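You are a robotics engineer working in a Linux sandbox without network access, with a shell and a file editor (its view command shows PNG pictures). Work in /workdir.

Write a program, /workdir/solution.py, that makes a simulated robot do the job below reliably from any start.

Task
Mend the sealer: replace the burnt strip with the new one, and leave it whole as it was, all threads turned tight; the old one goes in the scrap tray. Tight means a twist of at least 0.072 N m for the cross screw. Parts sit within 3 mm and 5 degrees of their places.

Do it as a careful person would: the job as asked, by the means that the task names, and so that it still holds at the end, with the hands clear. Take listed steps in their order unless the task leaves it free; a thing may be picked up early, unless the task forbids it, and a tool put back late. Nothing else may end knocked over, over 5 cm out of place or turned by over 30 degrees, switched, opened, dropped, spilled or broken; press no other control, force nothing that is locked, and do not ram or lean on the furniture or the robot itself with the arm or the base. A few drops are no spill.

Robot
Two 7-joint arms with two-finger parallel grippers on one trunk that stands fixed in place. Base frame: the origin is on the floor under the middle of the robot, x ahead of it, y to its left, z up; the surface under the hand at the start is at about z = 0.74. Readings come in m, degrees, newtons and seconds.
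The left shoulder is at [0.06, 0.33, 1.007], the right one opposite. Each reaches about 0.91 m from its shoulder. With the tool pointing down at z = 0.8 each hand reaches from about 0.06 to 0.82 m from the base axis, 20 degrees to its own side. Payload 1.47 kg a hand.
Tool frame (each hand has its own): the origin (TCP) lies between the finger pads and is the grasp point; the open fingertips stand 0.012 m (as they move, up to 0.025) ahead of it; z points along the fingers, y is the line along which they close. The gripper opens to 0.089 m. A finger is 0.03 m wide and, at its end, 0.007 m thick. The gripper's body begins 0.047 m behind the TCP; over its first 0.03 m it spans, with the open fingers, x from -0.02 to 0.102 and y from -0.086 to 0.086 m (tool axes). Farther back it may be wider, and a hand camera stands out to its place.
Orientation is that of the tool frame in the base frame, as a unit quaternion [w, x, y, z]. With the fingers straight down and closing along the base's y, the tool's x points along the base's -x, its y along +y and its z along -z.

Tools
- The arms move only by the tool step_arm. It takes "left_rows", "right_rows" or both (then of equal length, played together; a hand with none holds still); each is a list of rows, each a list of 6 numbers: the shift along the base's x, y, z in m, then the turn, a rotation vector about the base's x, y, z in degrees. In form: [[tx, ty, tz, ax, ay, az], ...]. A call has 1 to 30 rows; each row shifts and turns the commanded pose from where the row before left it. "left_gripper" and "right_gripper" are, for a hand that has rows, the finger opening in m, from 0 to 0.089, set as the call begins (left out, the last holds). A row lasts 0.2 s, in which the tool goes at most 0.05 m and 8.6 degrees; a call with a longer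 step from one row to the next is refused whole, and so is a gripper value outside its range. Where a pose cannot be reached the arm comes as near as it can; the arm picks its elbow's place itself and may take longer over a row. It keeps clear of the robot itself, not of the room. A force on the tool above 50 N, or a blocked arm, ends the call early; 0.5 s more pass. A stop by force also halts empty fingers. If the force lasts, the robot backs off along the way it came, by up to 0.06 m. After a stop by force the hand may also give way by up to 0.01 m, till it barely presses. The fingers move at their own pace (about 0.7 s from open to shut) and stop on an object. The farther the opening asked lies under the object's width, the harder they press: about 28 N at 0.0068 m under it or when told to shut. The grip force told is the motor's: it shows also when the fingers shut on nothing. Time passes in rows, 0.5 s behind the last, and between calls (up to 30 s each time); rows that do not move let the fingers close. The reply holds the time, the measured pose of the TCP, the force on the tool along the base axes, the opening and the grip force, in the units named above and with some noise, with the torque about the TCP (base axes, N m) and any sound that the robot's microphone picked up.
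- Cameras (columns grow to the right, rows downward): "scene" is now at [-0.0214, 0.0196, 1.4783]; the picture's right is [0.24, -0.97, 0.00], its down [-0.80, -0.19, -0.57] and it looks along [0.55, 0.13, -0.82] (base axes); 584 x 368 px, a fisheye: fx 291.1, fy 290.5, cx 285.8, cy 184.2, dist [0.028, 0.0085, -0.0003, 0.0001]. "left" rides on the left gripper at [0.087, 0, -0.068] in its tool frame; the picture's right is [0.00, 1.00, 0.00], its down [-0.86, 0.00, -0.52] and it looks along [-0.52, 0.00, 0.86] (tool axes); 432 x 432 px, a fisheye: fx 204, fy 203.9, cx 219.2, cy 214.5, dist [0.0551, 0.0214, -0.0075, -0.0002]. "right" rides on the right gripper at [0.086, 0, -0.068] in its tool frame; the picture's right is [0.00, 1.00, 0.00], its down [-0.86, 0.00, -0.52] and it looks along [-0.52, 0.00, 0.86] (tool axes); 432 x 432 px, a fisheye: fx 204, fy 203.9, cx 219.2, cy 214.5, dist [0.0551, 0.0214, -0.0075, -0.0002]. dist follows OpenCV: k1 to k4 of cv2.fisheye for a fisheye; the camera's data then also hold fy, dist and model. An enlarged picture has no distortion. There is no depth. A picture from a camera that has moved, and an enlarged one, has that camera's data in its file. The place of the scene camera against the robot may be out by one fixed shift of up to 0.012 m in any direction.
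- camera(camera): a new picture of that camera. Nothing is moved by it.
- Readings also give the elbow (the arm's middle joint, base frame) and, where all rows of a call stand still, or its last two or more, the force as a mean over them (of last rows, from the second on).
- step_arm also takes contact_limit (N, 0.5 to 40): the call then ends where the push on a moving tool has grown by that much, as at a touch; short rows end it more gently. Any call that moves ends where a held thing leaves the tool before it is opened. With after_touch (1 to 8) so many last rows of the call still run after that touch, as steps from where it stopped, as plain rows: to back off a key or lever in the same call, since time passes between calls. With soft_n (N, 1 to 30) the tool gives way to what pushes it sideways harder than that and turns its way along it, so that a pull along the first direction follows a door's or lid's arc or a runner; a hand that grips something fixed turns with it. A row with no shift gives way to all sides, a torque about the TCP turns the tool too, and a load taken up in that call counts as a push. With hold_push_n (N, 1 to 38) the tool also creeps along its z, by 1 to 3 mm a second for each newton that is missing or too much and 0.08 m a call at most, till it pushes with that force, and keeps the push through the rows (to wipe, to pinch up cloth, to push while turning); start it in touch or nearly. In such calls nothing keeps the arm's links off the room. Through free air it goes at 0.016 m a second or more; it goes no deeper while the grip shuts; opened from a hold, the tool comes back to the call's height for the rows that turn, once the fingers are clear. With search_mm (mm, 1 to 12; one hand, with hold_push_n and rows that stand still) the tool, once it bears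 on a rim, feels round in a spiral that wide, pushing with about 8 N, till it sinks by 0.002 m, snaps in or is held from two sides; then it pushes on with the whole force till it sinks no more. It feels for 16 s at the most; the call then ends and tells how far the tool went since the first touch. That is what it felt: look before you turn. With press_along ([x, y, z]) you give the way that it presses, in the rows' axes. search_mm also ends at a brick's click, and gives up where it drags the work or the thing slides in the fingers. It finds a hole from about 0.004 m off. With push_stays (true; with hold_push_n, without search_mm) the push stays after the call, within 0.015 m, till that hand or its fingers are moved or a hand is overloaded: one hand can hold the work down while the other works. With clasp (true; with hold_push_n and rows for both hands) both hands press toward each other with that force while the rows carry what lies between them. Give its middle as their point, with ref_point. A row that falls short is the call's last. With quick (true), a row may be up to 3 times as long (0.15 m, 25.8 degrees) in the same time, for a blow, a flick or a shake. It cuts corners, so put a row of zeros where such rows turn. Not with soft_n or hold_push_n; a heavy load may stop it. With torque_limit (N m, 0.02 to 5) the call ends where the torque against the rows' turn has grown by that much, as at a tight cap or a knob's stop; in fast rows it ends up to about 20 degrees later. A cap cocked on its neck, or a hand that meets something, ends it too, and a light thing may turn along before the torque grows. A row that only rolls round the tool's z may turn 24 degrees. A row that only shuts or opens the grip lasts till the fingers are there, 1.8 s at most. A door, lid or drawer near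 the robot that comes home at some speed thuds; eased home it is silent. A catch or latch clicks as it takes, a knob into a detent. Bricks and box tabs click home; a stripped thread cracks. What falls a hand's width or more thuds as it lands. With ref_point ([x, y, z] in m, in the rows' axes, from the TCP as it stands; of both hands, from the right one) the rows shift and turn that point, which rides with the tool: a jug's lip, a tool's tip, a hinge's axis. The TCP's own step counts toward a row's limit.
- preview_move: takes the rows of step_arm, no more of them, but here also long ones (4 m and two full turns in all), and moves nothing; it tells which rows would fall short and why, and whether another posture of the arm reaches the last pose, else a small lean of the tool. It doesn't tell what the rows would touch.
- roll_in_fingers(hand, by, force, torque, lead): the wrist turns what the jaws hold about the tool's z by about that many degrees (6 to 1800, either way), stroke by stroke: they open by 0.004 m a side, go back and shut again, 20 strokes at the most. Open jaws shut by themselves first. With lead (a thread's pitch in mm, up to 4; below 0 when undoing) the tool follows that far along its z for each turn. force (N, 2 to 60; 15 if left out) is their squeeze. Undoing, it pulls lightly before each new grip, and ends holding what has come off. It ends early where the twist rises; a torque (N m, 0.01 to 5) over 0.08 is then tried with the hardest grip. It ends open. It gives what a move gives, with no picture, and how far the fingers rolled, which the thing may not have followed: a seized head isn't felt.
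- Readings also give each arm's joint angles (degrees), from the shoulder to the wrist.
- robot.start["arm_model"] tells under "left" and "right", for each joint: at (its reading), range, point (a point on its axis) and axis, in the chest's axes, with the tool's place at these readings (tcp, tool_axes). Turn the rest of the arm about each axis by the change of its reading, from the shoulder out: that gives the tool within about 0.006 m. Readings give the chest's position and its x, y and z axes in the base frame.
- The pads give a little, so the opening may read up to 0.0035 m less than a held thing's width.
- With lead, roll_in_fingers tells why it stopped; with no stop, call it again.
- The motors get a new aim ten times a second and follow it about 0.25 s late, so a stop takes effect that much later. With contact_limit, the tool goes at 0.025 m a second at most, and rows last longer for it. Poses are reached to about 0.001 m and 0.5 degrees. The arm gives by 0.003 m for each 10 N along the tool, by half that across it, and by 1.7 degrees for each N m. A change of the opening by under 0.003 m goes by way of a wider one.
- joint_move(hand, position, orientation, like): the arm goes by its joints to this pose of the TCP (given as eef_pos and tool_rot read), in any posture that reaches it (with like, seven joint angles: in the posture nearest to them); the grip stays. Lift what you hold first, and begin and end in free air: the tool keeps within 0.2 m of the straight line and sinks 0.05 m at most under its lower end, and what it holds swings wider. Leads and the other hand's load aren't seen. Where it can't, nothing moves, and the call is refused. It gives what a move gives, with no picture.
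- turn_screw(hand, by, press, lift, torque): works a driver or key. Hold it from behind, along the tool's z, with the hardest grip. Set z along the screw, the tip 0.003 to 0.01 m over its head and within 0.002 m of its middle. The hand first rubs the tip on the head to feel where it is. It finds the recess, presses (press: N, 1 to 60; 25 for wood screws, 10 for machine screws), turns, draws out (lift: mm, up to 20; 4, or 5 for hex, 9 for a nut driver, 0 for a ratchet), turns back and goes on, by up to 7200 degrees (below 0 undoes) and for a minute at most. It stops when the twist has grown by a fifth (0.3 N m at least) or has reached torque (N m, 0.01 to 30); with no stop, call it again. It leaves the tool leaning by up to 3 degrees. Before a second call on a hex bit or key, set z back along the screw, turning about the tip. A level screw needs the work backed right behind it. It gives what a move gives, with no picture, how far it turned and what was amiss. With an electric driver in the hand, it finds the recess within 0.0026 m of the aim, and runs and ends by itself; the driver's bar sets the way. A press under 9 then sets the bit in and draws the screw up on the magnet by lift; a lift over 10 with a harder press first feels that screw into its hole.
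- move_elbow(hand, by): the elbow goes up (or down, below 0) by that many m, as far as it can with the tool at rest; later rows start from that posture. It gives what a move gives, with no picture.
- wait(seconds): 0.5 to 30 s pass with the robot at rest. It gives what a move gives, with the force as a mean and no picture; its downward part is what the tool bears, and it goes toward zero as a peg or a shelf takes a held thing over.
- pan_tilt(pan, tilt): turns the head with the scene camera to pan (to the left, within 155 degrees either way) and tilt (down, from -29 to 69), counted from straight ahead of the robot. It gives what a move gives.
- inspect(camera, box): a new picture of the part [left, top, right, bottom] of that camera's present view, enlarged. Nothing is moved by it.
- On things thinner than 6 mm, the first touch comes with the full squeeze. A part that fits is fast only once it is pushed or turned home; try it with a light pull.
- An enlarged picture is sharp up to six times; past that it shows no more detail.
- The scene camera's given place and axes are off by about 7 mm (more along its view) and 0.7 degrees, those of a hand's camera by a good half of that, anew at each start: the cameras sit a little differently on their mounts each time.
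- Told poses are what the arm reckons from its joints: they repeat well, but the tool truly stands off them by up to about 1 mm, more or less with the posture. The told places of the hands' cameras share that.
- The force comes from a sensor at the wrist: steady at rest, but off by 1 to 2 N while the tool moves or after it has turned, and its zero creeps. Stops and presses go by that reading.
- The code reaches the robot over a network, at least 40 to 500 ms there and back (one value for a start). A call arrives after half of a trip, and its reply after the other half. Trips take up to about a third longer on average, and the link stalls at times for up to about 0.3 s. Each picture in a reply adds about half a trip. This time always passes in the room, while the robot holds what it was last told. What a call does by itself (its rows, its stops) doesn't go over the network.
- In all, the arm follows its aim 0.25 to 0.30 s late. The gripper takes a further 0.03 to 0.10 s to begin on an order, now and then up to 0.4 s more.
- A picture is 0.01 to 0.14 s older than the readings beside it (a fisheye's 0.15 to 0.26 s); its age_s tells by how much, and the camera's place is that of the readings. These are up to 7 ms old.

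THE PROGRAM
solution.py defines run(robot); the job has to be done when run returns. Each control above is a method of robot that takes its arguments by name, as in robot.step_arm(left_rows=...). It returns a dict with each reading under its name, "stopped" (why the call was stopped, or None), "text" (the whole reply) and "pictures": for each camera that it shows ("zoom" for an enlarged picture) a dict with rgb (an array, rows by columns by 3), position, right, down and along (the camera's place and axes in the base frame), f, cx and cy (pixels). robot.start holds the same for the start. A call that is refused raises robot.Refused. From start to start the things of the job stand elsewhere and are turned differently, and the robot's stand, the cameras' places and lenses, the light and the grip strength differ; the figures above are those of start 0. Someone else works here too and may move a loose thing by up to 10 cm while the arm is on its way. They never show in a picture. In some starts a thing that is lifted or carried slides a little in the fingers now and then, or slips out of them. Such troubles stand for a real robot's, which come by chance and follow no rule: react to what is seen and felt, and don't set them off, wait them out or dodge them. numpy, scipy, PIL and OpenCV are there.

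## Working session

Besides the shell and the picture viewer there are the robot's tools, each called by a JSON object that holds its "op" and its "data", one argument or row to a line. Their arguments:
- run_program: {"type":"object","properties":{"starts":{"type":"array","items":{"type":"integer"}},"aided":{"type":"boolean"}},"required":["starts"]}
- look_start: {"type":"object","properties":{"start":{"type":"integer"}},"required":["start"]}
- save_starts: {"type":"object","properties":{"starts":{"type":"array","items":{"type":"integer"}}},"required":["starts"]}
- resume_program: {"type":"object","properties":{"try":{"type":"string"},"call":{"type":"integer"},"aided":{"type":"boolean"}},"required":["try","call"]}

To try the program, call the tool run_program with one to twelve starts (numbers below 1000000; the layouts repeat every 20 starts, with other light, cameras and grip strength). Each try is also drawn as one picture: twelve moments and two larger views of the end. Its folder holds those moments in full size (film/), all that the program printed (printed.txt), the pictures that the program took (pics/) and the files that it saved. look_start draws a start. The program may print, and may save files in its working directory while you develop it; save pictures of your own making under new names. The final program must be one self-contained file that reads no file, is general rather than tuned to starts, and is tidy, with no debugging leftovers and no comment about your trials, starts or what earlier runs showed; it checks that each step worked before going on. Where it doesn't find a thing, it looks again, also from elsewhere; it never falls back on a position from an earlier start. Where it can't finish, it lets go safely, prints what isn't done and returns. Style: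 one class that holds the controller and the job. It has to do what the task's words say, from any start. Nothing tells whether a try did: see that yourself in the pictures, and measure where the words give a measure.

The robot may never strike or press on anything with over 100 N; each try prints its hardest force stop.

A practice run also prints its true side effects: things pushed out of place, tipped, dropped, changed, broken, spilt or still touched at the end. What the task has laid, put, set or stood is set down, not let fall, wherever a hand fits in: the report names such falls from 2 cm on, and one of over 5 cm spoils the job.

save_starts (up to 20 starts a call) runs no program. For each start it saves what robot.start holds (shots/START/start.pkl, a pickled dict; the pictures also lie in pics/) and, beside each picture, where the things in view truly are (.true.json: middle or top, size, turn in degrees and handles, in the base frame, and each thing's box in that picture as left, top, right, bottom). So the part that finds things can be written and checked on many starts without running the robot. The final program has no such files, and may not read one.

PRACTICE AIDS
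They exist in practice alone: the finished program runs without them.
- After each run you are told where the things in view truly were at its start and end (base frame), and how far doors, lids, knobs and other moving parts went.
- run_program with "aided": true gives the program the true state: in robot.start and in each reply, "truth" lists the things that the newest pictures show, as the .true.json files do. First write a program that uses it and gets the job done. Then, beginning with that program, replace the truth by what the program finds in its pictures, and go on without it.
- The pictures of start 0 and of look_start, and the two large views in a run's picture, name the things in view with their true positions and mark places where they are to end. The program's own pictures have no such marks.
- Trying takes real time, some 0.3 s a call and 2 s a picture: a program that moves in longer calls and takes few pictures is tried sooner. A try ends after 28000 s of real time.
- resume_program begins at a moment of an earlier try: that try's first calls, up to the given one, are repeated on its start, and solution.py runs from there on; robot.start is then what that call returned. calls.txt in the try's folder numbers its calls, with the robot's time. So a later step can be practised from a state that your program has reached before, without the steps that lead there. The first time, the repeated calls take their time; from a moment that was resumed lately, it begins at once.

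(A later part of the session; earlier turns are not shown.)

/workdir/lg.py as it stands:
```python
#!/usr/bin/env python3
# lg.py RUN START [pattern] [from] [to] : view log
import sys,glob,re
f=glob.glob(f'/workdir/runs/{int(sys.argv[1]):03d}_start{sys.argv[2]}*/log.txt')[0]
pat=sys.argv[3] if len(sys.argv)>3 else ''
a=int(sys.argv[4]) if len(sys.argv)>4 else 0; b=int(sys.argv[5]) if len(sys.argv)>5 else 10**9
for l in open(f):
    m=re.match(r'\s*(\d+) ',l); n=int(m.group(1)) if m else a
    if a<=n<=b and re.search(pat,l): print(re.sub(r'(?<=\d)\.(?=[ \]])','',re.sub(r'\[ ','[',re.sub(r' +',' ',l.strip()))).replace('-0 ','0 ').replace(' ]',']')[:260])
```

{"op": "run_program", "data": {
  "starts": [100,101,110,115],
  "aided": true
}}

```text
start 100: the program ran to its end; ended at 3864 s after 1600 calls; force stops 0; side effects: none; picture: runs/031_start100/film.png
truly, at the start (base frame, m): new strip middle [0.272, 0.3, 0.764], turned -90.0 degrees; strip cover middle [0.402, 0.03, 0.82], turned -90.0 degrees; sealer arm middle [0.402, 0.027, 0.851], turned -90.0 degrees; hinge pin middle [0.395, 0.182, 0.846], turned -90.0 degrees; sealer scrap top [0.48, -0.305, 0.756], turned -90.0 degrees; leaflet middle [0.635, 0.2, 0.885], turned -90.0 degrees; sealer body middle [0.401, 0.03, 0.805], turned -90.0 degrees; sealer board middle [0.467, 0.0, 0.754], turned -90.0 degrees; cross screwdriver middle [0.262, -0.27, 0.767], turned 90.0 degrees
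truly, at the end (base frame, m): strip cover middle [0.401, 0.028, 0.82], turned -90.0 degrees; sealer arm middle [0.298, 0.018, 0.773], turned -90.0 degrees; hinge pin middle [0.397, 0.305, 0.761], turned -90.0 degrees; cross screw middle [0.402, 0.148, 0.813], turned 106.0 degrees; cross screwdriver middle [0.249, 0.197, 0.764], turned 13.0 degrees; sealer body middle [0.401, 0.03, 0.805], turned -90.0 degrees; sealer board middle [0.467, 0.0, 0.754], turned -90.0 degrees; leaflet middle [0.635, 0.2, 0.885], turned -90.0 degrees
Trying to lift off the arm: the arm slipped out of the fingers.
Trying to take out the left screw: the driver slipped out of the fingers.
Trying to take out the left screw: the right arm fell short of its aim.
Trying to set the right screw in: something is in the way of the right screw.
Trying to tighten the left screw: the left hand missed the driver.
Trying to tighten the right screw: the driver slipped out of the fingers.
Trying to tighten the right screw: the driver could not be gripped.
Trying to tighten the right screw: the driver could not be gripped.
Gave up: the driver could not be gripped. Not done: tighten the right screw; put the driver back; set the arm in its fork; push the hinge pin in; clear the hands.

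start 101: the program ran to its end; ended at 1682 s after 777 calls; force stops 0; side effects: sealer strip is still touched; sealer driver is still touched; picture: runs/031_start101/film.png
truly, at the start (base frame, m): new strip middle [0.272, 0.35, 0.764], turned -90.0 degrees; strip cover middle [0.402, 0.08, 0.82], turned -90.0 degrees; sealer arm middle [0.402, 0.077, 0.851], turned -90.0 degrees; hinge pin middle [0.395, 0.232, 0.846], turned -90.0 degrees; sealer scrap top [0.48, -0.255, 0.756], turned -90.0 degrees; leaflet middle [0.635, 0.25, 0.885], turned -90.0 degrees; sealer body middle [0.4, 0.08, 0.805], turned -90.0 degrees; sealer board middle [0.467, 0.05, 0.754], turned -90.0 degrees; cross screwdriver middle [0.262, -0.22, 0.767], turned 90.0 degrees; scrap tray middle [0.48, -0.255, 0.762], turned -90.0 degrees
truly, at the end (base frame, m): new strip middle [0.402, 0.08, 0.826], turned -90.0 degrees; strip cover middle [0.545, -0.101, 0.758], turned -90.0 degrees; sealer arm middle [0.298, 0.075, 0.773], turned -90.0 degrees; hinge pin middle [0.396, 0.355, 0.761], turned -90.0 degrees; burnt strip middle [0.482, -0.255, 0.76], turned -90.0 degrees; sealer scrap top [0.48, -0.255, 0.756], turned -90.0 degrees; cross screwdriver middle [0.342, 0.426, 0.919], turned -95.0 degrees; sealer body middle [0.401, 0.08, 0.805], turned -90.0 degrees; sealer board middle [0.467, 0.05, 0.754], turned -90.0 degrees; leaflet middle [0.635, 0.25, 0.885], turned -90.0 degrees; scrap tray middle [0.48, -0.255, 0.762], turned -90.0 degrees
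Trying to set the new strip on its pegs: the new strip stopped 1.8 mm short of its place.
Trying to set the new strip on its pegs: the new strip stopped 1.7 mm short of its place.
Trying to set the new strip on its pegs: the new strip stopped 1.8 mm short of its place.
Gave up: the new strip stopped 1.8 mm short of its place. Not done: set the new strip on its pegs; set the cover on; set the left screw in; set the right screw in; tighten the left screw; tighten the right screw; put the driver back; set the arm in its fork; push the hinge pin in; clear the hands.

start 110: the program ran to its end; ended at 1695 s after 708 calls; force stops 0; side effects: sealer strip is still touched; sealer driver is still touched; picture: runs/031_start110/film.png
truly, at the start (base frame, m): new strip middle [0.272, 0.3, 0.764], turned -90.0 degrees; strip cover middle [0.402, 0.03, 0.82], turned -90.0 degrees; sealer arm middle [0.402, 0.027, 0.851], turned -90.0 degrees; hinge pin middle [0.395, 0.182, 0.846], turned -90.0 degrees; sealer scrap top [0.48, -0.305, 0.756], turned -90.0 degrees; sealer body middle [0.401, 0.03, 0.805], turned -90.0 degrees; sealer board middle [0.467, 0.0, 0.754], turned -90.0 degrees; scrap tray middle [0.48, -0.305, 0.762], turned -90.0 degrees; cross screwdriver middle [0.262, -0.27, 0.767], turned 90.0 degrees; leaflet middle [0.635, 0.2, 0.885], turned -90.0 degrees
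truly, at the end (base frame, m): new strip middle [0.402, 0.029, 0.825], turned -90.0 degrees; strip cover middle [0.543, -0.151, 0.758], turned -90.0 degrees; sealer arm middle [0.297, 0.017, 0.773], turned -90.0 degrees; hinge pin middle [0.397, 0.299, 0.761], turned -90.0 degrees; burnt strip middle [0.478, -0.302, 0.76], turned -90.0 degrees; sealer scrap top [0.48, -0.305, 0.756], turned -90.0 degrees; sealer body middle [0.401, 0.03, 0.805], turned -90.0 degrees; cross screwdriver middle [0.347, 0.379, 0.919], turned 12.0 degrees; sealer board middle [0.467, 0.0, 0.754], turned -90.0 degrees; leaflet middle [0.635, 0.2, 0.885], turned -90.0 degrees; scrap tray middle [0.48, -0.305, 0.762], turned -90.0 degrees
Trying to set the new strip on its pegs: the right arm fell short of its aim.
Trying to set the new strip on its pegs: the new strip stopped 2.3 mm short of its place.
Trying to set the new strip on its pegs: the new strip stopped 2.4 mm short of its place.
Gave up: the new strip stopped 2.4 mm short of its place. Not done: set the new strip on its pegs; set the cover on; set the left screw in; set the right screw in; tighten the left screw; tighten the right screw; put the driver back; set the arm in its fork; push the hinge pin in; clear the hands.

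start 115: the program ran to its end; ended at 632 s after 345 calls; force stops 0; side effects: sealer screw1 is still touched; picture: runs/031_start115/film.png
truly, at the start (base frame, m): new strip middle [0.372, 0.25, 0.764], turned -90.0 degrees; strip cover middle [0.502, -0.02, 0.82], turned -90.0 degrees; sealer arm middle [0.502, -0.023, 0.851], turned -90.0 degrees; hinge pin middle [0.495, 0.132, 0.846], turned -90.0 degrees; sealer scrap top [0.58, -0.355, 0.756], turned -90.0 degrees; sealer body middle [0.5, -0.02, 0.805], turned -90.0 degrees; cross screwdriver middle [0.362, -0.32, 0.767], turned 90.0 degrees; leaflet middle [0.735, 0.15, 0.885], turned -90.0 degrees; scrap tray middle [0.58, -0.355, 0.762], turned -90.0 degrees; sealer board middle [0.567, -0.05, 0.754], turned -90.0 degrees
truly, at the end (base frame, m): new strip middle [0.348, -0.021, 0.756], turned -90.0 degrees; strip cover middle [0.502, -0.02, 0.82], turned -90.0 degrees; sealer arm middle [0.397, -0.022, 0.773], turned -90.0 degrees; hinge pin middle [0.496, 0.252, 0.761], turned -89.0 degrees; cross screw middle [0.441, -0.28, 0.772], turned 17.0 degrees; sealer scrap top [0.58, -0.355, 0.756], turned -90.0 degrees; scrap tray middle [0.58, -0.355, 0.762], turned -90.0 degrees; sealer board middle [0.567, -0.05, 0.754], turned -90.0 degrees; sealer body middle [0.501, -0.02, 0.805], turned -90.0 degrees; cross screwdriver middle [0.403, 0.431, 0.759], turned -74.0 degrees
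Trying to take out the right screw: the driver slipped out of the fingers.
Trying to take out the right screw: the right screw stopped 6.5 mm short of its place.
Trying to take out the right screw: the right screw stopped 5.7 mm short of its place.
Gave up: the right screw stopped 5.7 mm short of its place. Not done: take out the right screw; take out the left screw; lift off the cover; lay the burnt strip in the scrap tray; set the new strip on its pegs; set the cover on; set the left screw in; set the right screw in; tighten the left screw; tighten the right screw; put the driver back; set the arm in its fork; push the hinge pin in; clear the hands.
```

```bash
cd /workdir && for s in 100 101 110 115; do echo == $s; ./lg.py 31 $s 'STEP|TROUBLE|CAL|END|HEIGHT|turn \{' | cut -c1-170; done
```

```text
== 100
0 0 STEP 0 find the sealer real 0
31 47 CAL left 0.79 [0.9 -0.28 -1.88 0.46 -0.26 0] [403.11 30.52 813.52 0 0 0.05]
41 54 STEP 1 pull the hinge pin real 72
65 99 STEP 2 lift off the arm real 102
84 125 TROUBLE the arm slipped out of the fingers
126 174 STEP 3 find the tools real 169
145 206 CAL right 0.82 [-1.24 -1.11 2.81 0.27 0.29 -0.28] [401.35 30.06 814 0 0 0.22]
185 277 STEP 4 lay the new strip ready real 302
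221 321 STEP 5 take out the right screw real 345
262 391 HEIGHT right screw 0.5 threaded 2100
265 460 turn {'stopped': 'it comes no further out', 'time_s': 460.5, 'turned': -918.0}
276 474 HEIGHT right screw 0.6 threaded 1182.0
279 528 turn {'stopped': None, 'time_s': 528.3, 'turned': -453.0}
290 543 HEIGHT right screw 1.2 threaded 729.0
293 605 turn {'stopped': None, 'time_s': 605.0, 'turned': -121.0}
304 619 HEIGHT right screw 1.9 threaded 608.0
307 682 turn {'stopped': None, 'time_s': 681.7, 'turned': -909.0}
318 696 HEIGHT right screw 2.7 threaded 1
321 762 turn {'stopped': None, 'time_s': 761.5, 'turned': -755.0}
332 776 HEIGHT right screw 2.9 threaded 1
335 828 turn {'stopped': 'it comes no further out', 'time_s': 827.5, 'turned': -626.0}
347 844 HEIGHT right screw 6.2 threaded 1
350 865 turn {'stopped': 'the twist has grown', 'time_s': 865.0, 'turned': 0.0}
391 940 HEIGHT right screw 5.1 threaded 0
421 987 STEP 6 take out the left screw real 1331
497 1113 HEIGHT left screw -0.0 threaded 2100
500 1178 turn {'stopped': None, 'time_s': 1177.5, 'turned': -483.0}
555 1262 TROUBLE the driver slipped out of the fingers
604 1339 HEIGHT left screw 1.3 threaded 1617.0
607 1384 turn {'stopped': 'it comes no further out', 'time_s': 1383.5, 'turned': -404.0}
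618 1398 HEIGHT left screw 1.5 threaded 1213.0
621 1460 turn {'stopped': 'the bit has found no recess', 'time_s': 1459.8, 'turned': -686.0}
632 1474 HEIGHT left screw 3.4 threaded 527.0
635 1521 turn {'stopped': None, 'time_s': 1521.3, 'turned': -688.0}
646 1535 HEIGHT left screw 4.6 threaded 1
649 1556 turn {'stopped': 'the twist has grown', 'time_s': 1556.0, 'turned': -63.0}
660 1568 HEIGHT left screw 4.9 threaded 0
696 1625 STEP 7 lift off the cover real 2328
732 1667 STEP 8 lay the burnt strip in the scrap tray real 2393
770 1717 STEP 9 set the new strip on its pegs real 2472
813 1779 STEP 10 set the cover on real 2584
856 1824 STEP 11 set the left screw in real 2670
887 1868 STEP 12 set the right screw in real 2750
906 1897 TROUBLE something is in the way of the right screw
932 1940 STEP 13 tighten the left screw real 2941
943 1952 HEIGHT left screw 4.7 threaded 0
946 2021 turn {'stopped': 'the bit has found no recess', 'time_s': 2020.6, 'turned': 0.0}
957 2032 HEIGHT left screw 4.8 threaded 0
960 2100 turn {'stopped': 'the bit has found no recess', 'time_s': 2100.4, 'turned': 0.0}
971 2112 HEIGHT left screw 4.9 threaded 0
974 2180 turn {'stopped': 'the bit has found no recess', 'time_s': 2180.1, 'turned': 0.0}
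985 2192 HEIGHT left screw 3.8 threaded 0
988 2227 turn {'stopped': 'the bit has left its recess', 'time_s': 2226.8, 'turned': 43.0}
1016 2281 TROUBLE the left hand missed the driver
1108 2436 HEIGHT left screw 4.5 threaded 0
1111 2504 turn {'stopped': 'the bit has found no recess', 'time_s': 2504.4, 'turned': 626.0}
1122 2518 HEIGHT left screw 3.1 threaded 0
1125 2581 turn {'stopped': None, 'time_s': 2581.4, 'turned': 898.0}
1136 2594 HEIGHT left screw 1.0 threaded 0
1139 2640 turn {'stopped': 'the bit has found no recess', 'time_s': 2639.9, 'turned': 0.0}
1150 2654 HEIGHT left screw 0.8 threaded 0
1153 2705 turn {'stopped': 'the twist has grown', 'time_s': 2705.0, 'turned': 322.0}
1164 2717 HEIGHT left screw -0.2 threaded 0
1164 2717 STEP 14 tighten the right screw real 4273
1174 2726 HEIGHT right screw 5.0 threaded 0
1177 2789 turn {'stopped': None, 'time_s': 2789.4, 'turned': 815.0}
1188 2803 HEIGHT right screw 3.7 threaded 0
1191 2833 turn {'stopped': 'the bit has left its recess', 'time_s': 2832.9, 'turned': 156.0}
1202 2845 HEIGHT right screw 3.1 threaded 0
1205 2913 turn {'stopped': 'the bit has found no recess', 'time_s': 2913.4, 'turned': 0.0}
1216 2928 HEIGHT right screw 3.1 threaded 0
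1219 2996 turn {'stopped': 'the bit has found no recess', 'time_s': 2996.2, 'turned': 0.0}
1230 3010 HEIGHT right screw 2.8 threaded 0
1233 3079 turn {'stopped': 'the bit has found no recess', 'time_s': 3078.8, 'turned': 0.0}
1244 3093 HEIGHT right screw 2.7 threaded 0
1247 3162 turn {'stopped': 'the bit has found no recess', 'time_s': 3161.5, 'turned': 0.0}
1258 3177 HEIGHT right screw 2.9 threaded 0
1261 3231 turn {'stopped': 'the bit has found no recess', 'time_s': 3231.0, 'turned': 121.0}
1268 3244 TROUBLE the driver slipped out of the fingers
1429 3543 TROUBLE the driver could not be gripped
1600 3864 TROUBLE the driver could not be gripped
1600 3864 END real 5874
== 101
0 0 STEP 0 find the sealer real 0
30 42 CAL left 0.77 [-0.64 -0.97 5.68 -0.03 -0.21 -0.37] [402.34 78.91 813.96 0 0 0.13]
40 48 STEP 1 pull the hinge pin real 68
64 87 STEP 2 lift off the arm real 96
99 126 STEP 3 find the tools real 136
118 154 CAL right 0.73 [3.2 -1.8 2.74 0.01 0.15 0.1] [401.54 80.81 814 0 0 0.01]
158 215 STEP 4 lay the new strip ready real 257
195 249 STEP 5 take out the right screw real 293
236 310 HEIGHT right screw -0.1 threaded 2100
239 370 turn {'stopped': None, 'time_s': 369.5, 'turned': -473.0}
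250 382 HEIGHT right screw -2.5 threaded 1627.0
253 442 turn {'stopped': None, 'time_s': 442.0, 'turned': -473.0}
264 455 HEIGHT right screw 2.5 threaded 1154.0
267 509 turn {'stopped': None, 'time_s': 509.2, 'turned': -473.0}
278 522 HEIGHT right screw 0.6 threaded 681.0
281 590 turn {'stopped': 'it comes no further out', 'time_s': 589.7, 'turned': -746.0}
292 603 HEIGHT right screw 3.3 threaded 1
295 660 turn {'stopped': None, 'time_s': 659.7, 'turned': -484.0}
306 673 HEIGHT right screw 2.0 threaded 1
309 726 turn {'stopped': 'it comes no further out', 'time_s': 725.9, 'turned': -483.0}
352 806 HEIGHT right screw 5.9 threaded 1
355 866 turn {'stopped': None, 'time_s': 866.3, 'turned': -299.0}
432 982 HEIGHT right screw 5.2 threaded 0
465 1024 STEP 6 take out the left screw real 1500
475 1033 HEIGHT left screw 0.1 threaded 2100
478 1099 turn {'stopped': None, 'time_s': 1099.1, 'turned': -491.0}
489 1112 HEIGHT left screw 1.6 threaded 1609.0
492 1163 turn {'stopped': None, 'time_s': 1162.9, 'turned': -483.0}
503 1175 HEIGHT left screw 3.0 threaded 1126.0
506 1244 turn {'stopped': None, 'time_s': 1243.6, 'turned': -181.0}
517 1256 HEIGHT left screw 3.5 threaded 945.0
520 1312 turn {'stopped': None, 'time_s': 1312.4, 'turned': -493.0}
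531 1325 HEIGHT left screw 5.1 threaded 452.0
534 1381 turn {'stopped': 'it comes no further out', 'time_s': 1381.2, 'turned': -451.0}
545 1393 HEIGHT left screw 5.4 threaded 1.0
548 1443 turn {'stopped': None, 'time_s': 1442.7, 'turned': -298.0}
559 1451 HEIGHT left screw 3.8 threaded 0
628 1533 STEP 7 lift off the cover real 2492
664 1570 STEP 8 lay the burnt strip in the scrap tray real 2555
702 1611 STEP 9 set the new strip on its pegs real 2635
739 1647 TROUBLE the new strip stopped 1.8 mm short of its place
758 1667 TROUBLE the new strip stopped 1.7 mm short of its place
777 1682 TROUBLE the new strip stopped 1.8 mm short of its place
777 1682 END real 2807
== 110
0 0 STEP 0 find the sealer real 0
29 50 CAL left 0.78 [1.06 -1.97 4.65 0.22 -0.33 -0.09] [402.23 28.82 813.83 0 0 -0.08]
39 56 STEP 1 pull the hinge pin real 76
63 103 STEP 2 lift off the arm real 108
98 148 STEP 3 find the tools real 148
117 179 CAL right 0.76 [1.22 -0.17 9.91 -0.23 0.24 0.25] [401.95 31.22 814.46 0 0 -0.15]
157 248 STEP 4 lay the new strip ready real 281
193 292 STEP 5 take out the right screw real 326
234 363 HEIGHT right screw 0.1 threaded 2100
237 426 turn {'stopped': None, 'time_s': 426.3, 'turned': -473.0}
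248 441 HEIGHT right screw 1.2 threaded 1627.0
251 496 turn {'stopped': None, 'time_s': 496.4, 'turned': -453.0}
262 511 HEIGHT right screw 2.7 threaded 1174.0
265 568 turn {'stopped': None, 'time_s': 567.6, 'turned': -453.0}
276 583 HEIGHT right screw 3.8 threaded 721.0
279 639 turn {'stopped': None, 'time_s': 638.9, 'turned': -473.0}
290 654 HEIGHT right screw 5.6 threaded 248.0
293 708 turn {'stopped': None, 'time_s': 707.9, 'turned': -247.0}
304 720 HEIGHT right screw 5.8 threaded 1.0
307 776 turn {'stopped': 'it comes no further out', 'time_s': 776.1, 'turned': -299.0}
318 788 HEIGHT right screw 5.0 threaded 0
348 836 STEP 6 take out the left screw real 1189
358 846 HEIGHT left screw -0.1 threaded 2100
361 916 turn {'stopped': None, 'time_s': 915.8, 'turned': -533.0}
372 930 HEIGHT left screw 1.5 threaded 1567.0
375 991 turn {'stopped': None, 'time_s': 990.6, 'turned': -533.0}
386 1005 HEIGHT left screw 2.9 threaded 1034.0
389 1067 turn {'stopped': None, 'time_s': 1066.6, 'turned': -533.0}
430 1142 HEIGHT left screw 5.7 threaded 501.0
433 1208 turn {'stopped': None, 'time_s': 1208.3, 'turned': -483.0}
511 1344 HEIGHT left screw 4.5 threaded 18.0
514 1423 turn {'stopped': None, 'time_s': 1422.9, 'turned': -251.0}
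525 1438 HEIGHT left screw 5.8 threaded 0
558 1491 STEP 7 lift off the cover real 2286
594 1537 STEP 8 lay the burnt strip in the scrap tray real 2360
632 1586 STEP 9 set the new strip on its pegs real 2441
670 1645 TROUBLE the right arm fell short of its aim
689 1670 TROUBLE the new strip stopped 2.3 mm short of its place
708 1695 TROUBLE the new strip stopped 2.4 mm short of its place
708 1695 END real 2666
== 115
0 0 STEP 0 find the sealer real 0
30 43 CAL left 0.76 [-1.12 2.17 -6.53 -0.35 0.16 -0.11] [502.74 -19.43 813.94 0 0 0.27]
40 48 STEP 1 pull the hinge pin real 70
64 89 STEP 2 lift off the arm real 99
99 127 STEP 3 find the tools real 135
118 154 CAL right 0.86 [1.39 3.41 -0.77 -0.11 0.35 -0.14] [503.12 -21.21 812.92 0 0 -0.14]
158 216 STEP 4 lay the new strip ready real 253
195 251 STEP 5 take out the right screw real 291
237 316 HEIGHT right screw -2.0 threaded 2100
240 388 turn {'stopped': None, 'time_s': 387.7, 'turned': -998.0}
251 402 HEIGHT right screw 2.3 threaded 1102.0
254 436 turn {'stopped': 'the bit has found no recess', 'time_s': 435.8, 'turned': -191.0}
265 450 HEIGHT right screw 3.1 threaded 911.0
268 510 turn {'stopped': None, 'time_s': 510.4, 'turned': -909.0}
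279 523 HEIGHT right screw 5.9 threaded 2.0
282 537 turn {'stopped': 'the twist has grown', 'time_s': 537.2, 'turned': 0.0}
293 549 HEIGHT right screw 5.5 threaded 0
296 557 TROUBLE the driver slipped out of the fingers
328 601 TROUBLE the right screw stopped 6.5 mm short of its place
345 632 TROUBLE the right screw stopped 5.7 mm short of its place
345 632 END real 879
```

View /workdir/runs/031_start100/film.png

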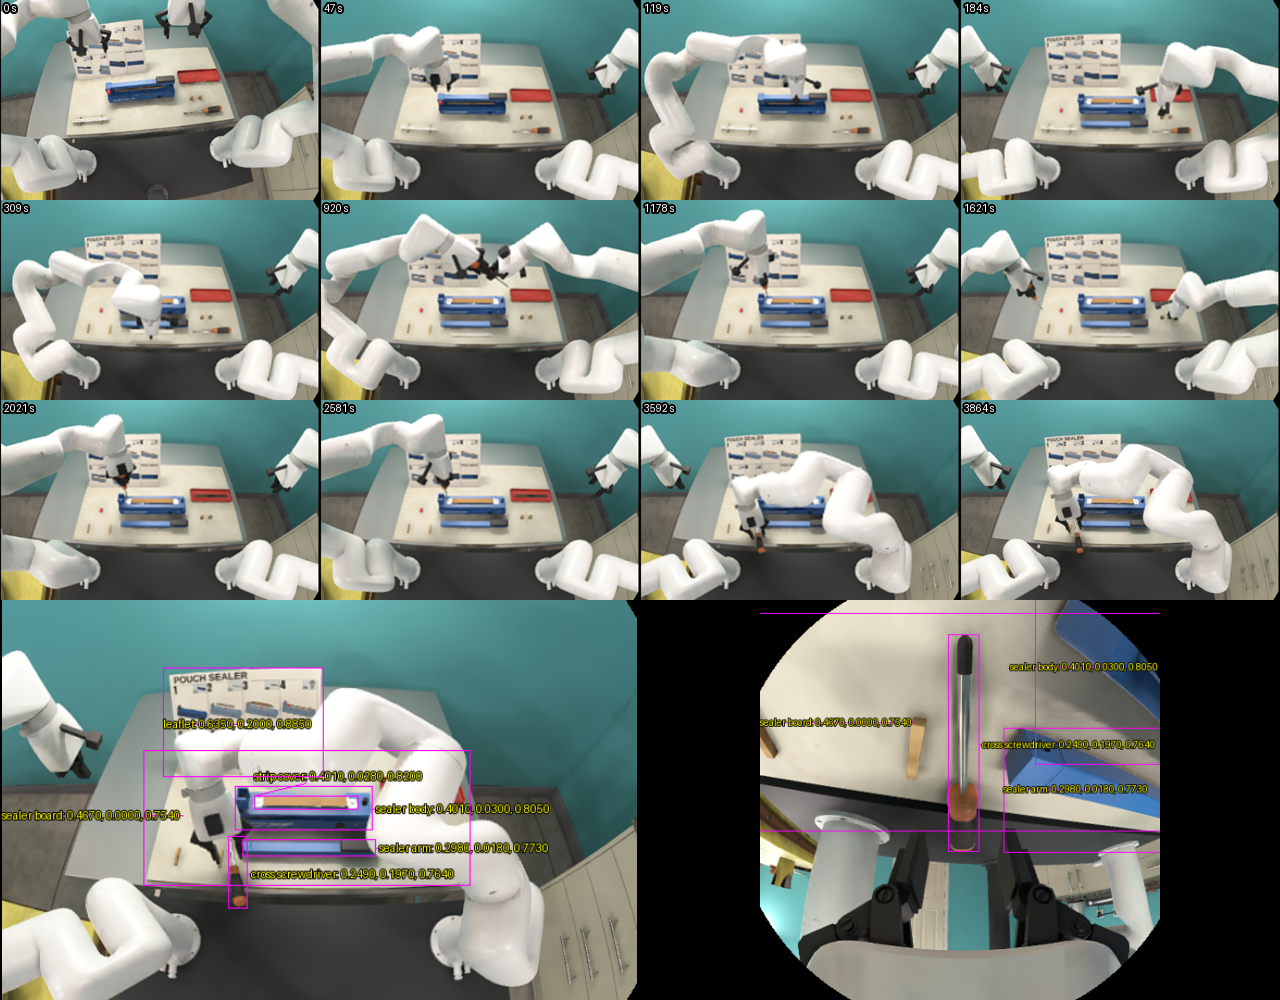

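```bash
cd /workdir && ./lg.py 31 115 '' 279 346 | cut -c1-220
```

```text
279 523 fit65 body 0.93 moved [-0.4 0.21 0 0 0 0.06] at [501.17 -18.83 812.92 0 0 0.15]
279 523 fit66 right screw 0.89 moved [-0.14 -0.07 2.8 0 0 0] at [-0.14 -118.07 8.91 0 0 0]
279 523 HEIGHT right screw 5.9 threaded 2.0
279 523 truth cross screw [1 -119 5] yaw 20.0 tilt 0 z [-3 13]
280 525 step_ l 2 [503.2 -140.1 1020.3] [0 0 90.2] F [0.0, -0.3, -1.0] w 29.2
281 527 step_ l 8 [503.6 -140.6 1006.3] [-0.1 -0.1 90.2] F [-0.1, -0.1, -1.0] w 29.2
282 537 turn_ l 0 [501.6 -137.8 989.8] [-1.4 0.7 99.8] F [0.0, -0.1, 0.5] w 29.5 [69, 40, -37, 64, 24, 82, -45] turned: 0.0 | stopped: the twist has grown
282 537 turn {'stopped': 'the twist has grown', 'time_s': 537.2, 'turned': 0.0}
283 540 step_ l 8 [501.6 -136.8 1019.5] [-1.4 0.7 99.8] F [-0.2, 0.1, -1.0] w 29.5
284 540 joint l 0 [503 -140 1045.1] [0.1 0.1 90.1] F [-0.1, -0.2, -0.8] w 29.5 [61, 45, -34, 44, 23, 96, -52]
285 545 step_ l 13 [425.7 230 1091.2] [-0.1 0.1 90.1] F [-0.2, 0.0, -1.0] w 29.5
288 545 fit67 driver H 0.79 moved [0.44 -1.64 0.23 -0.15 0.03 0.28] at [-74.83 255.71 256.36 -32.37 108.46 -110.05]
289 549 step_ l 13 [501 -141.1 1029.4] [-0.1 0.1 90.1] F [-0.2, 0.0, -0.9] w 29.5
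293 549 fit68 body 0.93 moved [0.48 0 0 0 0 -0.08] at [501.64 -18.82 812.92 0 0 0.07]
293 549 fit69 right screw 0.95 moved [-0.02 -0.07 0.47 0 0 0] at [-0.02 -118.07 8.47 0 0 0]
293 549 HEIGHT right screw 5.5 threaded 0
293 549 truth cross screw [0 -119 5] yaw 10.0 tilt 0 z [-3 13]
294 551 step_ l 1 [501 -141.1 1039.9] [0.1 0.1 90.1] F [0.3, 0.0, -1.2] w 29.5
295 555 step_ l 16 [440.9 331.3 1041.4] [-0.1 0.1 90.1] F [0.0, 0.1, -0.9] w 29.5 [59, -31, -47, 123, -22, 80, -70]
296 557 step_ l 11 [440.5 330.7 1010.8] [-0.3 -0.3 90.1] F [0.0, 0.0, 0.1] w 0.0 heard: thud | stopped in row 9 (left hand): the held thing left the tool; the commanded pose is now the measured one
296 557 TROUBLE the driver slipped out of the fingers
297 560 step_ l 7 [330.4 499.5 1049.9] [-0.1 0 90] F [-0.2, -0.2, 0.3] w 0.0
298 564 step_ r 15 [502.9 -142.1 901] [0.3 0.1 -90.5] F [-0.1, 0.3, 0.0] w 57.6 [128, -42, -92, 118, -46, 69, -34]
299 565 step_ r 1 [502.5 -141.2 901] [0.4 0.1 -90.3] F [0.1, 0.3, -0.2] w 14.4
300 565 fit70 right screw 1.00 moved [1.92 -3.2 0 0 0 0.01] at [1.92 -121.2 8 0 0 0.01]
301 568 step_ r 12 [503.7 -145.6 854.2] [0.4 0.1 -90.3] F [0.3, -0.2, -0.2] w 14.4
302 568 fit71 right screw 0.93 moved [0 -0.29 0 0 0 0.06] at [1.93 -121.49 8 0 0 0.08]
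303 569 step_ r 1 [503.7 -145.6 854.4] [0.4 0.1 -90.3] F [0.3, 0.2, 0.0] w 14.4
304 571 step_ r 7 [503.9 -145.6 845.1] [0.4 0.1 -89.8] F [0.2, -0.3, 0.4] w 14.4
305 571 fit72 right screw 0.92 moved [-0.31 0.15 0 0 0 0.06] at [1.61 -121.34 8 0 0 0.13]
306 572 step_ r 1 [503.9 -145.5 845.2] [0 -0.3 -89.8] F [-0.1, 0.0, 0.1] w 14.4
307 573 step_ r 1 [502.7 -145.3 845.2] [-0.5 0 -89.8] F [-1.6, 0.1, 0.1] w 8.8
308 575 step_ r 5 [503.5 -146.1 863.1] [-0.1 0 -89.8] F [0.2, -0.4, 0.1] w 8.8
309 576 step_ r 2 [503.1 -145.7 881.9] [-0.3 -0.1 -89.8] F [0.0, -0.2, 0.2] w 8.8
310 578 step_ r 6 [443.5 -287 882.6] [-0.4 0 -89.7] F [-0.1, -0.1, -0.5] w 8.8
311 580 step_ r 9 [443.5 -286.8 841] [-0.1 -0.4 -89.8] F [0.0, 0.1, 0.3] w 8.8
313 580 fit73 right screw H 0.98 moved [0.08 0.38 1.15 -1.47 -0.17 0] at [-57.65 -261.85 4.96 -1.27 -0.42 0.05]
313 580 fit74 right holder 0.92 moved [-0.31 0.26 0 0 0 -0.04] at [-58.87 -262.27 -46 0 0 -0.04]
314 581 step_ r 1 [443.5 -287.3 840.5] [1 1 -90.3] F [0.0, 0.3, -0.2] w 8.8
315 584 step_ r 9 [443.5 -287.4 805.2] [1 1 -90.2] F [-0.2, 0.0, 0.0] w 8.8
317 584 fit75 right screw H 0.99 moved [-0.13 0.81 0.92 -0.41 -0.27 0] at [-57.52 -261.54 -29.82 -0.17 -0.49 -0.33]
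317 584 fit76 right holder 0.93 moved [0.07 -0.35 0 0 0 -0.51] at [-58.81 -262.61 -46 0 0 -0.54]
318 585 step_ r 1 [443.7 -288.6 804.5] [0.6 1.4 -90.2] F [0.0, 0.1, 0.3] w 8.8
320 585 fit77 right screw H 0.99 moved [0.01 0.22 0.38 -0.01 -0.14 0] at [-57.83 -262.32 -30.14 -0.18 -0.13 -0.34]
320 585 fit78 right holder 0.78 moved [-0.27 -0.16 0 0 0 -0.94] at [-59.07 -262.77 -46 0 0 -1.48]
321 586 step_ r 1 [442.7 -289 804.5] [0.8 1.5 -91.5] F [-0.2, -0.1, -0.3] w 8.8
323 586 fit79 right screw H 0.99 moved [0.07 -0.11 -0.07 0.13 0 0] at [-58.42 -262.91 -30.26 0.14 -0.14 -1.59]
323 586 fit80 right holder 0.61 moved [0.08 -0.43 0 0 0 -3.76] at [-59 -263.2 -46 0 0 -5.24]
324 588 step_ r 3 [442.7 -289.1 804.5] [0.8 1.4 -95.1] F [-0.1, -0.1, 0.1] w 8.8
325 591 step_ r 16 [442.6 -288.7 793.2] [0.8 1.4 -95.1] F [-0.1, -0.2, 0.5] w 8.8 [99, -48, -94, 141, -61, 55, -36] stopped in row 11 (right hand): TOUCH;
326 600 step_ r 1 [441.4 -290.8 793.2] [1.7 1.7 -94.1] F [0.1, -1.6, 0.4] w 8.8 the right tool went since the first touch: [-0.0015, -0.0019, -0.0001] | stopped in row 1 (right hand): it sank and bears again, or is held 
327 600 fit81 right screw H 1.00 moved [-0.04 2.42 2.16 13.47 -0.05 -0.01] at [-59.09 -261.7 -39.5 14.2 -1.1 -4.17]
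328 601 step_ r 3 [441.1 -290.4 802.3] [1.8 1.8 -94] F [-0.1, -0.2, 0.2] w 8.8
328 601 TROUBLE the right screw stopped 6.5 mm short of its place
329 603 step_ r 5 [441.7 -289.8 821] [1.8 1.8 -94.1] F [0.0, 0.4, -0.1] w 8.8
330 604 step_ r 1 [441.6 -290 830.6] [1.8 1.8 -94.1] F [-0.1, 0.3, -0.2] w 8.8
331 605 step_ r 3 [443.4 -286.9 839.5] [-9.9 -9.3 -89.6] F [0.3, 0.2, 0.0] w 8.8
333 605 fit82 right screw H 0.91 moved [-0.01 -2.1 -1.52 -1.36 -0.43 0.01] at [-57.92 -264.79 3.61 -1.43 -0.7 -0.09]
333 605 fit83 right holder 0.89 moved [0.29 1.32 0 0 0 0.11] at [-58.71 -261.88 -46 0 0 0.11]
334 606 step_ r 1 [444.1 -283.2 840.7] [-9.3 -7.4 -89.6] F [0.2, 0.5, 0.2] w 8.8
335 608 step_ r 9 [443.8 -283.4 805.8] [-9.3 -7.5 -89.7] F [-0.1, -0.3, 0.0] w 8.8
337 608 fit84 right screw H 0.96 moved [0.02 -0.21 -0.2 -1.17 -0.18 0] at [-58.17 -261.39 -30.31 -1.06 -0.13 -0.01]
337 608 fit85 right holder 0.96 moved [-0.27 -0.48 0 0 0 0.26] at [-58.99 -262.36 -46 0 0 0.37]
338 610 step_ r 1 [443.7 -284.1 805.9] [-8.4 -6.5 -89.4] F [-0.2, -0.1, 0.1] w 8.8
340 610 fit86 right screw H 0.96 moved [-0.04 -0.24 -0.16 -0.28 -0.05 0] at [-57.75 -261.95 -30.29 -0.11 -0.22 0.25]
340 610 fit87 right holder 0.94 moved [0.32 0.32 0 0 0 -0.13] at [-58.67 -262.04 -46 0 0 0.24]
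341 611 step_ r 1 [443.8 -284.3 805.9] [-8.4 -6.5 -89.4] F [-0.2, -0.3, 0.0] w 8.8
342 614 step_ r 16 [443.5 -284.4 795.1] [-8 -6.1 -89.4] F [-0.2, -0.1, 0.4] w 8.8 [108, -41, -96, 139, -61, 60, -36] stopped in row 12 (right hand): TOUCH;
343 631 step_ r 1 [441.3 -284.9 795.2] [-6.9 -6.7 -89.7] F [-2.4, -2.3, 13.3] w 8.8 the right tool went since the first touch: [-0.0023, -0.0006, -0.0001]
344 631 fit88 right screw H 0.98 moved [0.04 0.56 0.57 0.05 0.06 0] at [-59.97 -261.74 -40.28 0.67 -1.26 0.13]
345 632 step_ r 3 [441.4 -284.9 799.8] [-6.9 -6.6 -88.9] F [3.4, 1.6, -1.1] w 8.8
345 632 TROUBLE the right screw stopped 5.7 mm short of its place
345 632 END real 879
```

```bash
cd /workdir && ./lg.py 31 101 '' 700 760 | cut -c1-200 | grep -v 'step_ r 1 '
```

```text
702 1611 fit158 burnt strip 0.87 moved [0.64 0.27 0 0 0 0.01] at [78.07 -333.37 -58 0 0 -0.19]
702 1611 RELEASED burnt strip [0.64 0.27 0 0 0 0.01]
702 1611 truth burnt strip [80 -334 -54] yaw -90.0 tilt 0 z [-58 -50]
702 1611 STEP 9 set the new strip on its pegs real 2635
703 1612 step_ r 3 [480.9 -255.2 875.1] [0.4 0.4 -90.2] F [-0.1, 0.0, -0.2] w 26.0
704 1616 step_ r 14 [245.6 78.7 875.5] [0.1 0.1 -89.8] F [-0.2, 0.0, -0.7] w 26.0
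705 1618 step_ r 9 [245.9 78.2 834.1] [0 0.1 -89.8] F [0.1, 0.1, 0.1] w 26.0
709 1619 fit159 new strip 0.89 moved [-0.41 1.4 0 0 0 0.07] at [-156.69 2 -62 0 0 0.03]
710 1622 step_ r 12 [246.4 79.3 788.9] [0 0.1 -89.8] F [0.0, -0.2, 0.1] w 32.0
713 1622 fit160 new strip 0.85 moved [0.08 -0.06 0 0 0 0.04] at [-156.61 1.94 -62 0 0 0.07]
715 1626 step_ r 8 [245.9 80 778.9] [0 0.1 -89.8] F [0.1, 0.1, 0.0] w 32.0
718 1626 fit161 new strip 0.68 moved [-0.21 -0.26 0 0 0 0.04] at [-156.82 1.68 -62 0 0 0.11]
721 1630 step_ r 5 [245.7 79.2 796.5] [0.1 0.3 -89.8] F [0.0, 0.0, -0.5] w 16.1
722 1632 step_ r 3 [245.6 79.6 827.1] [-0.1 -0.1 -89.8] F [0.0, -0.2, -0.8] w 16.1
723 1634 step_ r 6 [402.6 78.3 886.2] [-0.1 -0.1 -89.8] F [0.1, 0.0, -0.6] w 16.1
727 1634 fit162 new strip H 0.68 moved [-0.06 0.34 0.9 0.08 -0.1 0.07] at [-0.22 0.19 46.48 -0.09 -0.12 0.06]
727 1634 fit163 body 0.63 moved [-0.81 1.7 0 0 0 -0.07] at [401.58 80.59 814 0 0 0.09]
729 1640 step_ r 9 [401.8 79.9 849.9] [0.3 0.3 -89.8] F [0.2, -0.2, -0.2] w 16.1
733 1640 fit164 new strip H 0.85 moved [0.04 0.3 0.53 0.25 -0.04 0.02] at [-0.51 0.56 10.37 0.45 -0.14 0.13]
733 1640 fit165 body 0.78 moved [-0.42 -0.11 0 0 0 0.04] at [401.16 80.48 814 0 0 0.14]
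735 1645 step_ r 11 [401.4 79.8 840.8] [0.3 0.1 -89.8] F [0.1, 0.0, 0.9] w 16.1 stopped in row 11 (right hand): TOUCH;
738 1645 fit166 new strip H 0.88 moved [-0.17 -0.18 0.2 0.15 -0.07 0.02] at [-0.45 0.7 1.85 0.49 -0.25 0.15]
739 1647 step_ r 3 [401.5 79.5 848.9] [0.3 0.1 -89.8] F [-0.1, 0.0, -0.5] w 16.1
739 1647 TROUBLE the new strip stopped 1.8 mm short of its place
740 1648 step_ r 5 [400.9 79.4 867.1] [0.3 0.1 -89.8] F [0.2, 0.1, -0.6] w 16.1
741 1650 step_ r 4 [401 79.5 884.3] [-0.8 -0.1 -90.2] F [-0.4, 0.7, -0.6] w 16.1
745 1650 fit167 new strip H 0.86 moved [0.1 0.18 -1.13 -0.75 0.01 0.01] at [-0.82 0.23 43.81 -0.99 0.22 -0.13]
745 1650 fit168 body 0.74 moved [-0.42 0.41 0 0 0 -0.05] at [400.74 80.9 814 0 0 0.09]
747 1654 step_ r 9 [401 79.9 850] [-0.1 0.5 -90.1] F [0.1, 0.2, -0.2] w 16.1
751 1654 fit169 new strip H 0.82 moved [0.09 -0.14 0.8 0.51 0.03 0.01] at [-0.81 0.08 10.6 0.2 0.27 -0.04]
751 1654 fit170 body 0.80 moved [0.33 -0.19 0 0 0 0.06] at [401.07 80.71 814 0 0 0.15]
753 1657 step_ r 11 [401.5 80 846.7] [-0.1 0.5 -90] F [0.2, -0.4, -0.7] w 16.1 stopped in row 5 (right hand): TOUCH;
757 1666 fit171 new strip H 0.87 moved [-0.07 -0.11 0.33 0 0.05 0.68] at [0.12 -1.1 1.73 0.33 0.1 -0.38]
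758 1667 step_ r 3 [401.9 78.6 849.5] [0.1 0.4 -92.1] F [-0.2, -0.1, -0.6] w 16.1
758 1667 TROUBLE the new strip stopped 1.7 mm short of its place
759 1669 step_ r 5 [401.7 78.2 866.6] [0.1 0.4 -91.6] F [-0.4, -0.1, -0.5] w 16.1
760 1670 step_ r 4 [401 80 884.6] [-0.1 0 -91.1] F [0.0, -0.2, 0.0] w 16.1
```

```bash
cd /workdir && ./lg.py 31 110 '' 640 690 | cut -c1-200 | grep -v 'step_ r 1 .*w [0-9.]*$'
```

```text
640 1600 step_ r 12 [247.9 31.4 789.2] [0.3 -0.1 -90] F [-0.2, 0.1, -0.1] w 31.9
643 1600 fit140 new strip 0.79 moved [0.39 -0.11 0 0 0 0.05] at [-154.33 3.25 -62 0 0 -0.22]
645 1604 step_ r 7 [247.8 31.7 778.6] [-0.1 0.3 -90] F [0.3, 0.2, 0.2] w 31.9
648 1604 fit141 new strip 0.83 moved [-0.04 0 0 0 0 -0.01] at [-154.36 3.24 -62 0 0 -0.24]
651 1609 step_ r 5 [247.8 32.1 797.3] [0 0.3 -90.3] F [0.2, 0.1, -0.5] w 16.0
652 1610 step_ r 3 [247.7 32.1 827] [0 0.3 -90.3] F [-0.2, 0.5, -0.3] w 16.0
653 1612 step_ r 6 [401.5 27.7 885.1] [0.3 -0.1 -90.2] F [-0.2, 0.2, -0.8] w 16.0
657 1612 fit142 new strip H 0.79 moved [-0.05 -0.08 1.55 0.22 -0.09 0.22] at [-0.61 -0.33 45.93 0.25 -0.45 -0.02]
657 1612 fit143 body 0.73 moved [0.4 2.06 0 0 0 -0.26] at [402.04 30.6 814.46 0 0 -0.26]
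659 1619 step_ r 9 [402.1 30.7 849.2] [0 0 -90.6] F [0.2, 0.0, -0.5] w 16.0
663 1619 fit144 new strip H 0.75 moved [0.03 -0.2 0.53 0.31 -0.06 0] at [-0.27 -0.05 10.41 0.46 -0.19 -0.2]
663 1619 fit145 body 0.87 moved [0.36 0.04 0 0 0 0.09] at [402.4 30.64 814.46 0 0 -0.17]
665 1625 step_ r 11 [402.5 30.9 841.6] [-0.3 -0.3 -90.2] F [0.0, 0.0, 0.1] w 16.0 stopped in row 8 (right hand): TOUCH;
666 1642 step_ r 1 [402.8 30.2 840.7] [-0.6 -1.1 -89.6] F [-2.0, 3.0, 5.5] w 16.0 the right tool went since the first touch: [-0.0003, -0.0008, -0.0003]
669 1642 fit146 new strip H 0.76 moved [-0.04 0.22 0.55 1.43 0 -0.31] at [-0.12 -0.71 2.35 0.73 -0.55 0.5]
670 1645 step_ r 2 [402.6 29.7 842.1] [-0.8 -1.4 -89.5] F [1.9, 6.1, -4.5] w 16.0
670 1645 TROUBLE the right arm fell short of its aim
671 1647 step_ r 5 [403.3 27.7 861.9] [-1 -1.5 -88.5] F [0.0, -0.1, -0.4] w 16.0
672 1648 step_ r 5 [402.8 30.3 884.4] [-1.4 -1.1 -89] F [-0.4, 0.2, -0.6] w 16.0
676 1648 fit147 new strip H 0.92 moved [0.04 0.21 -0.48 -0.29 -0.1 0.11] at [-0.19 -1.14 45.22 -0.04 -0.07 1.06]
676 1648 fit148 body 0.77 moved [-0.32 -0.24 0 0 0 -0.07] at [402.08 30.4 814.46 0 0 -0.23]
678 1654 step_ r 9 [402.2 29.9 849.2] [-1.5 -1.1 -90.2] F [-0.3, 0.3, -0.2] w 16.0
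682 1654 fit149 new strip H 0.75 moved [-0.04 -0.12 0.26 0.14 0.01 0.07] at [-0.51 -1.23 10.99 0.09 -0.05 0.17]
682 1654 fit150 body 0.83 moved [0.28 0.14 0 0 0 0.04] at [402.37 30.54 814.46 0 0 -0.2]
684 1659 step_ r 11 [403.1 31 840.8] [-1.3 -1 -90.2] F [0.2, -0.1, 0.6] w 16.0 stopped in row 11 (right hand): TOUCH;
685 1668 step_ r 1 [402.8 29.8 840.5] [-0.9 -0.9 -91.1] F [0.0, 0.8, 0.4] w 16.0 the right tool went since the first touch: [-0.0002, -0.0012, 0.0] | stopped in row 1 (right hand): it sank and bears a
688 1668 fit151 new strip H 0.74 moved [0.13 -0.15 0.09 0.11 0.08 0.43] at [0.05 -1.04 2.32 0.69 -0.26 -0.36]
689 1670 step_ r 2 [403 29.7 848.1] [-0.9 -1 -91.2] F [0.2, 0.3, -0.6] w 16.0
689 1670 TROUBLE the new strip stopped 2.3 mm short of its place
690 1672 step_ r 5 [402.8 29.5 865.9] [-0.9 -1 -91.2] F [-0.2, -0.2, -0.3] w 16.0
```

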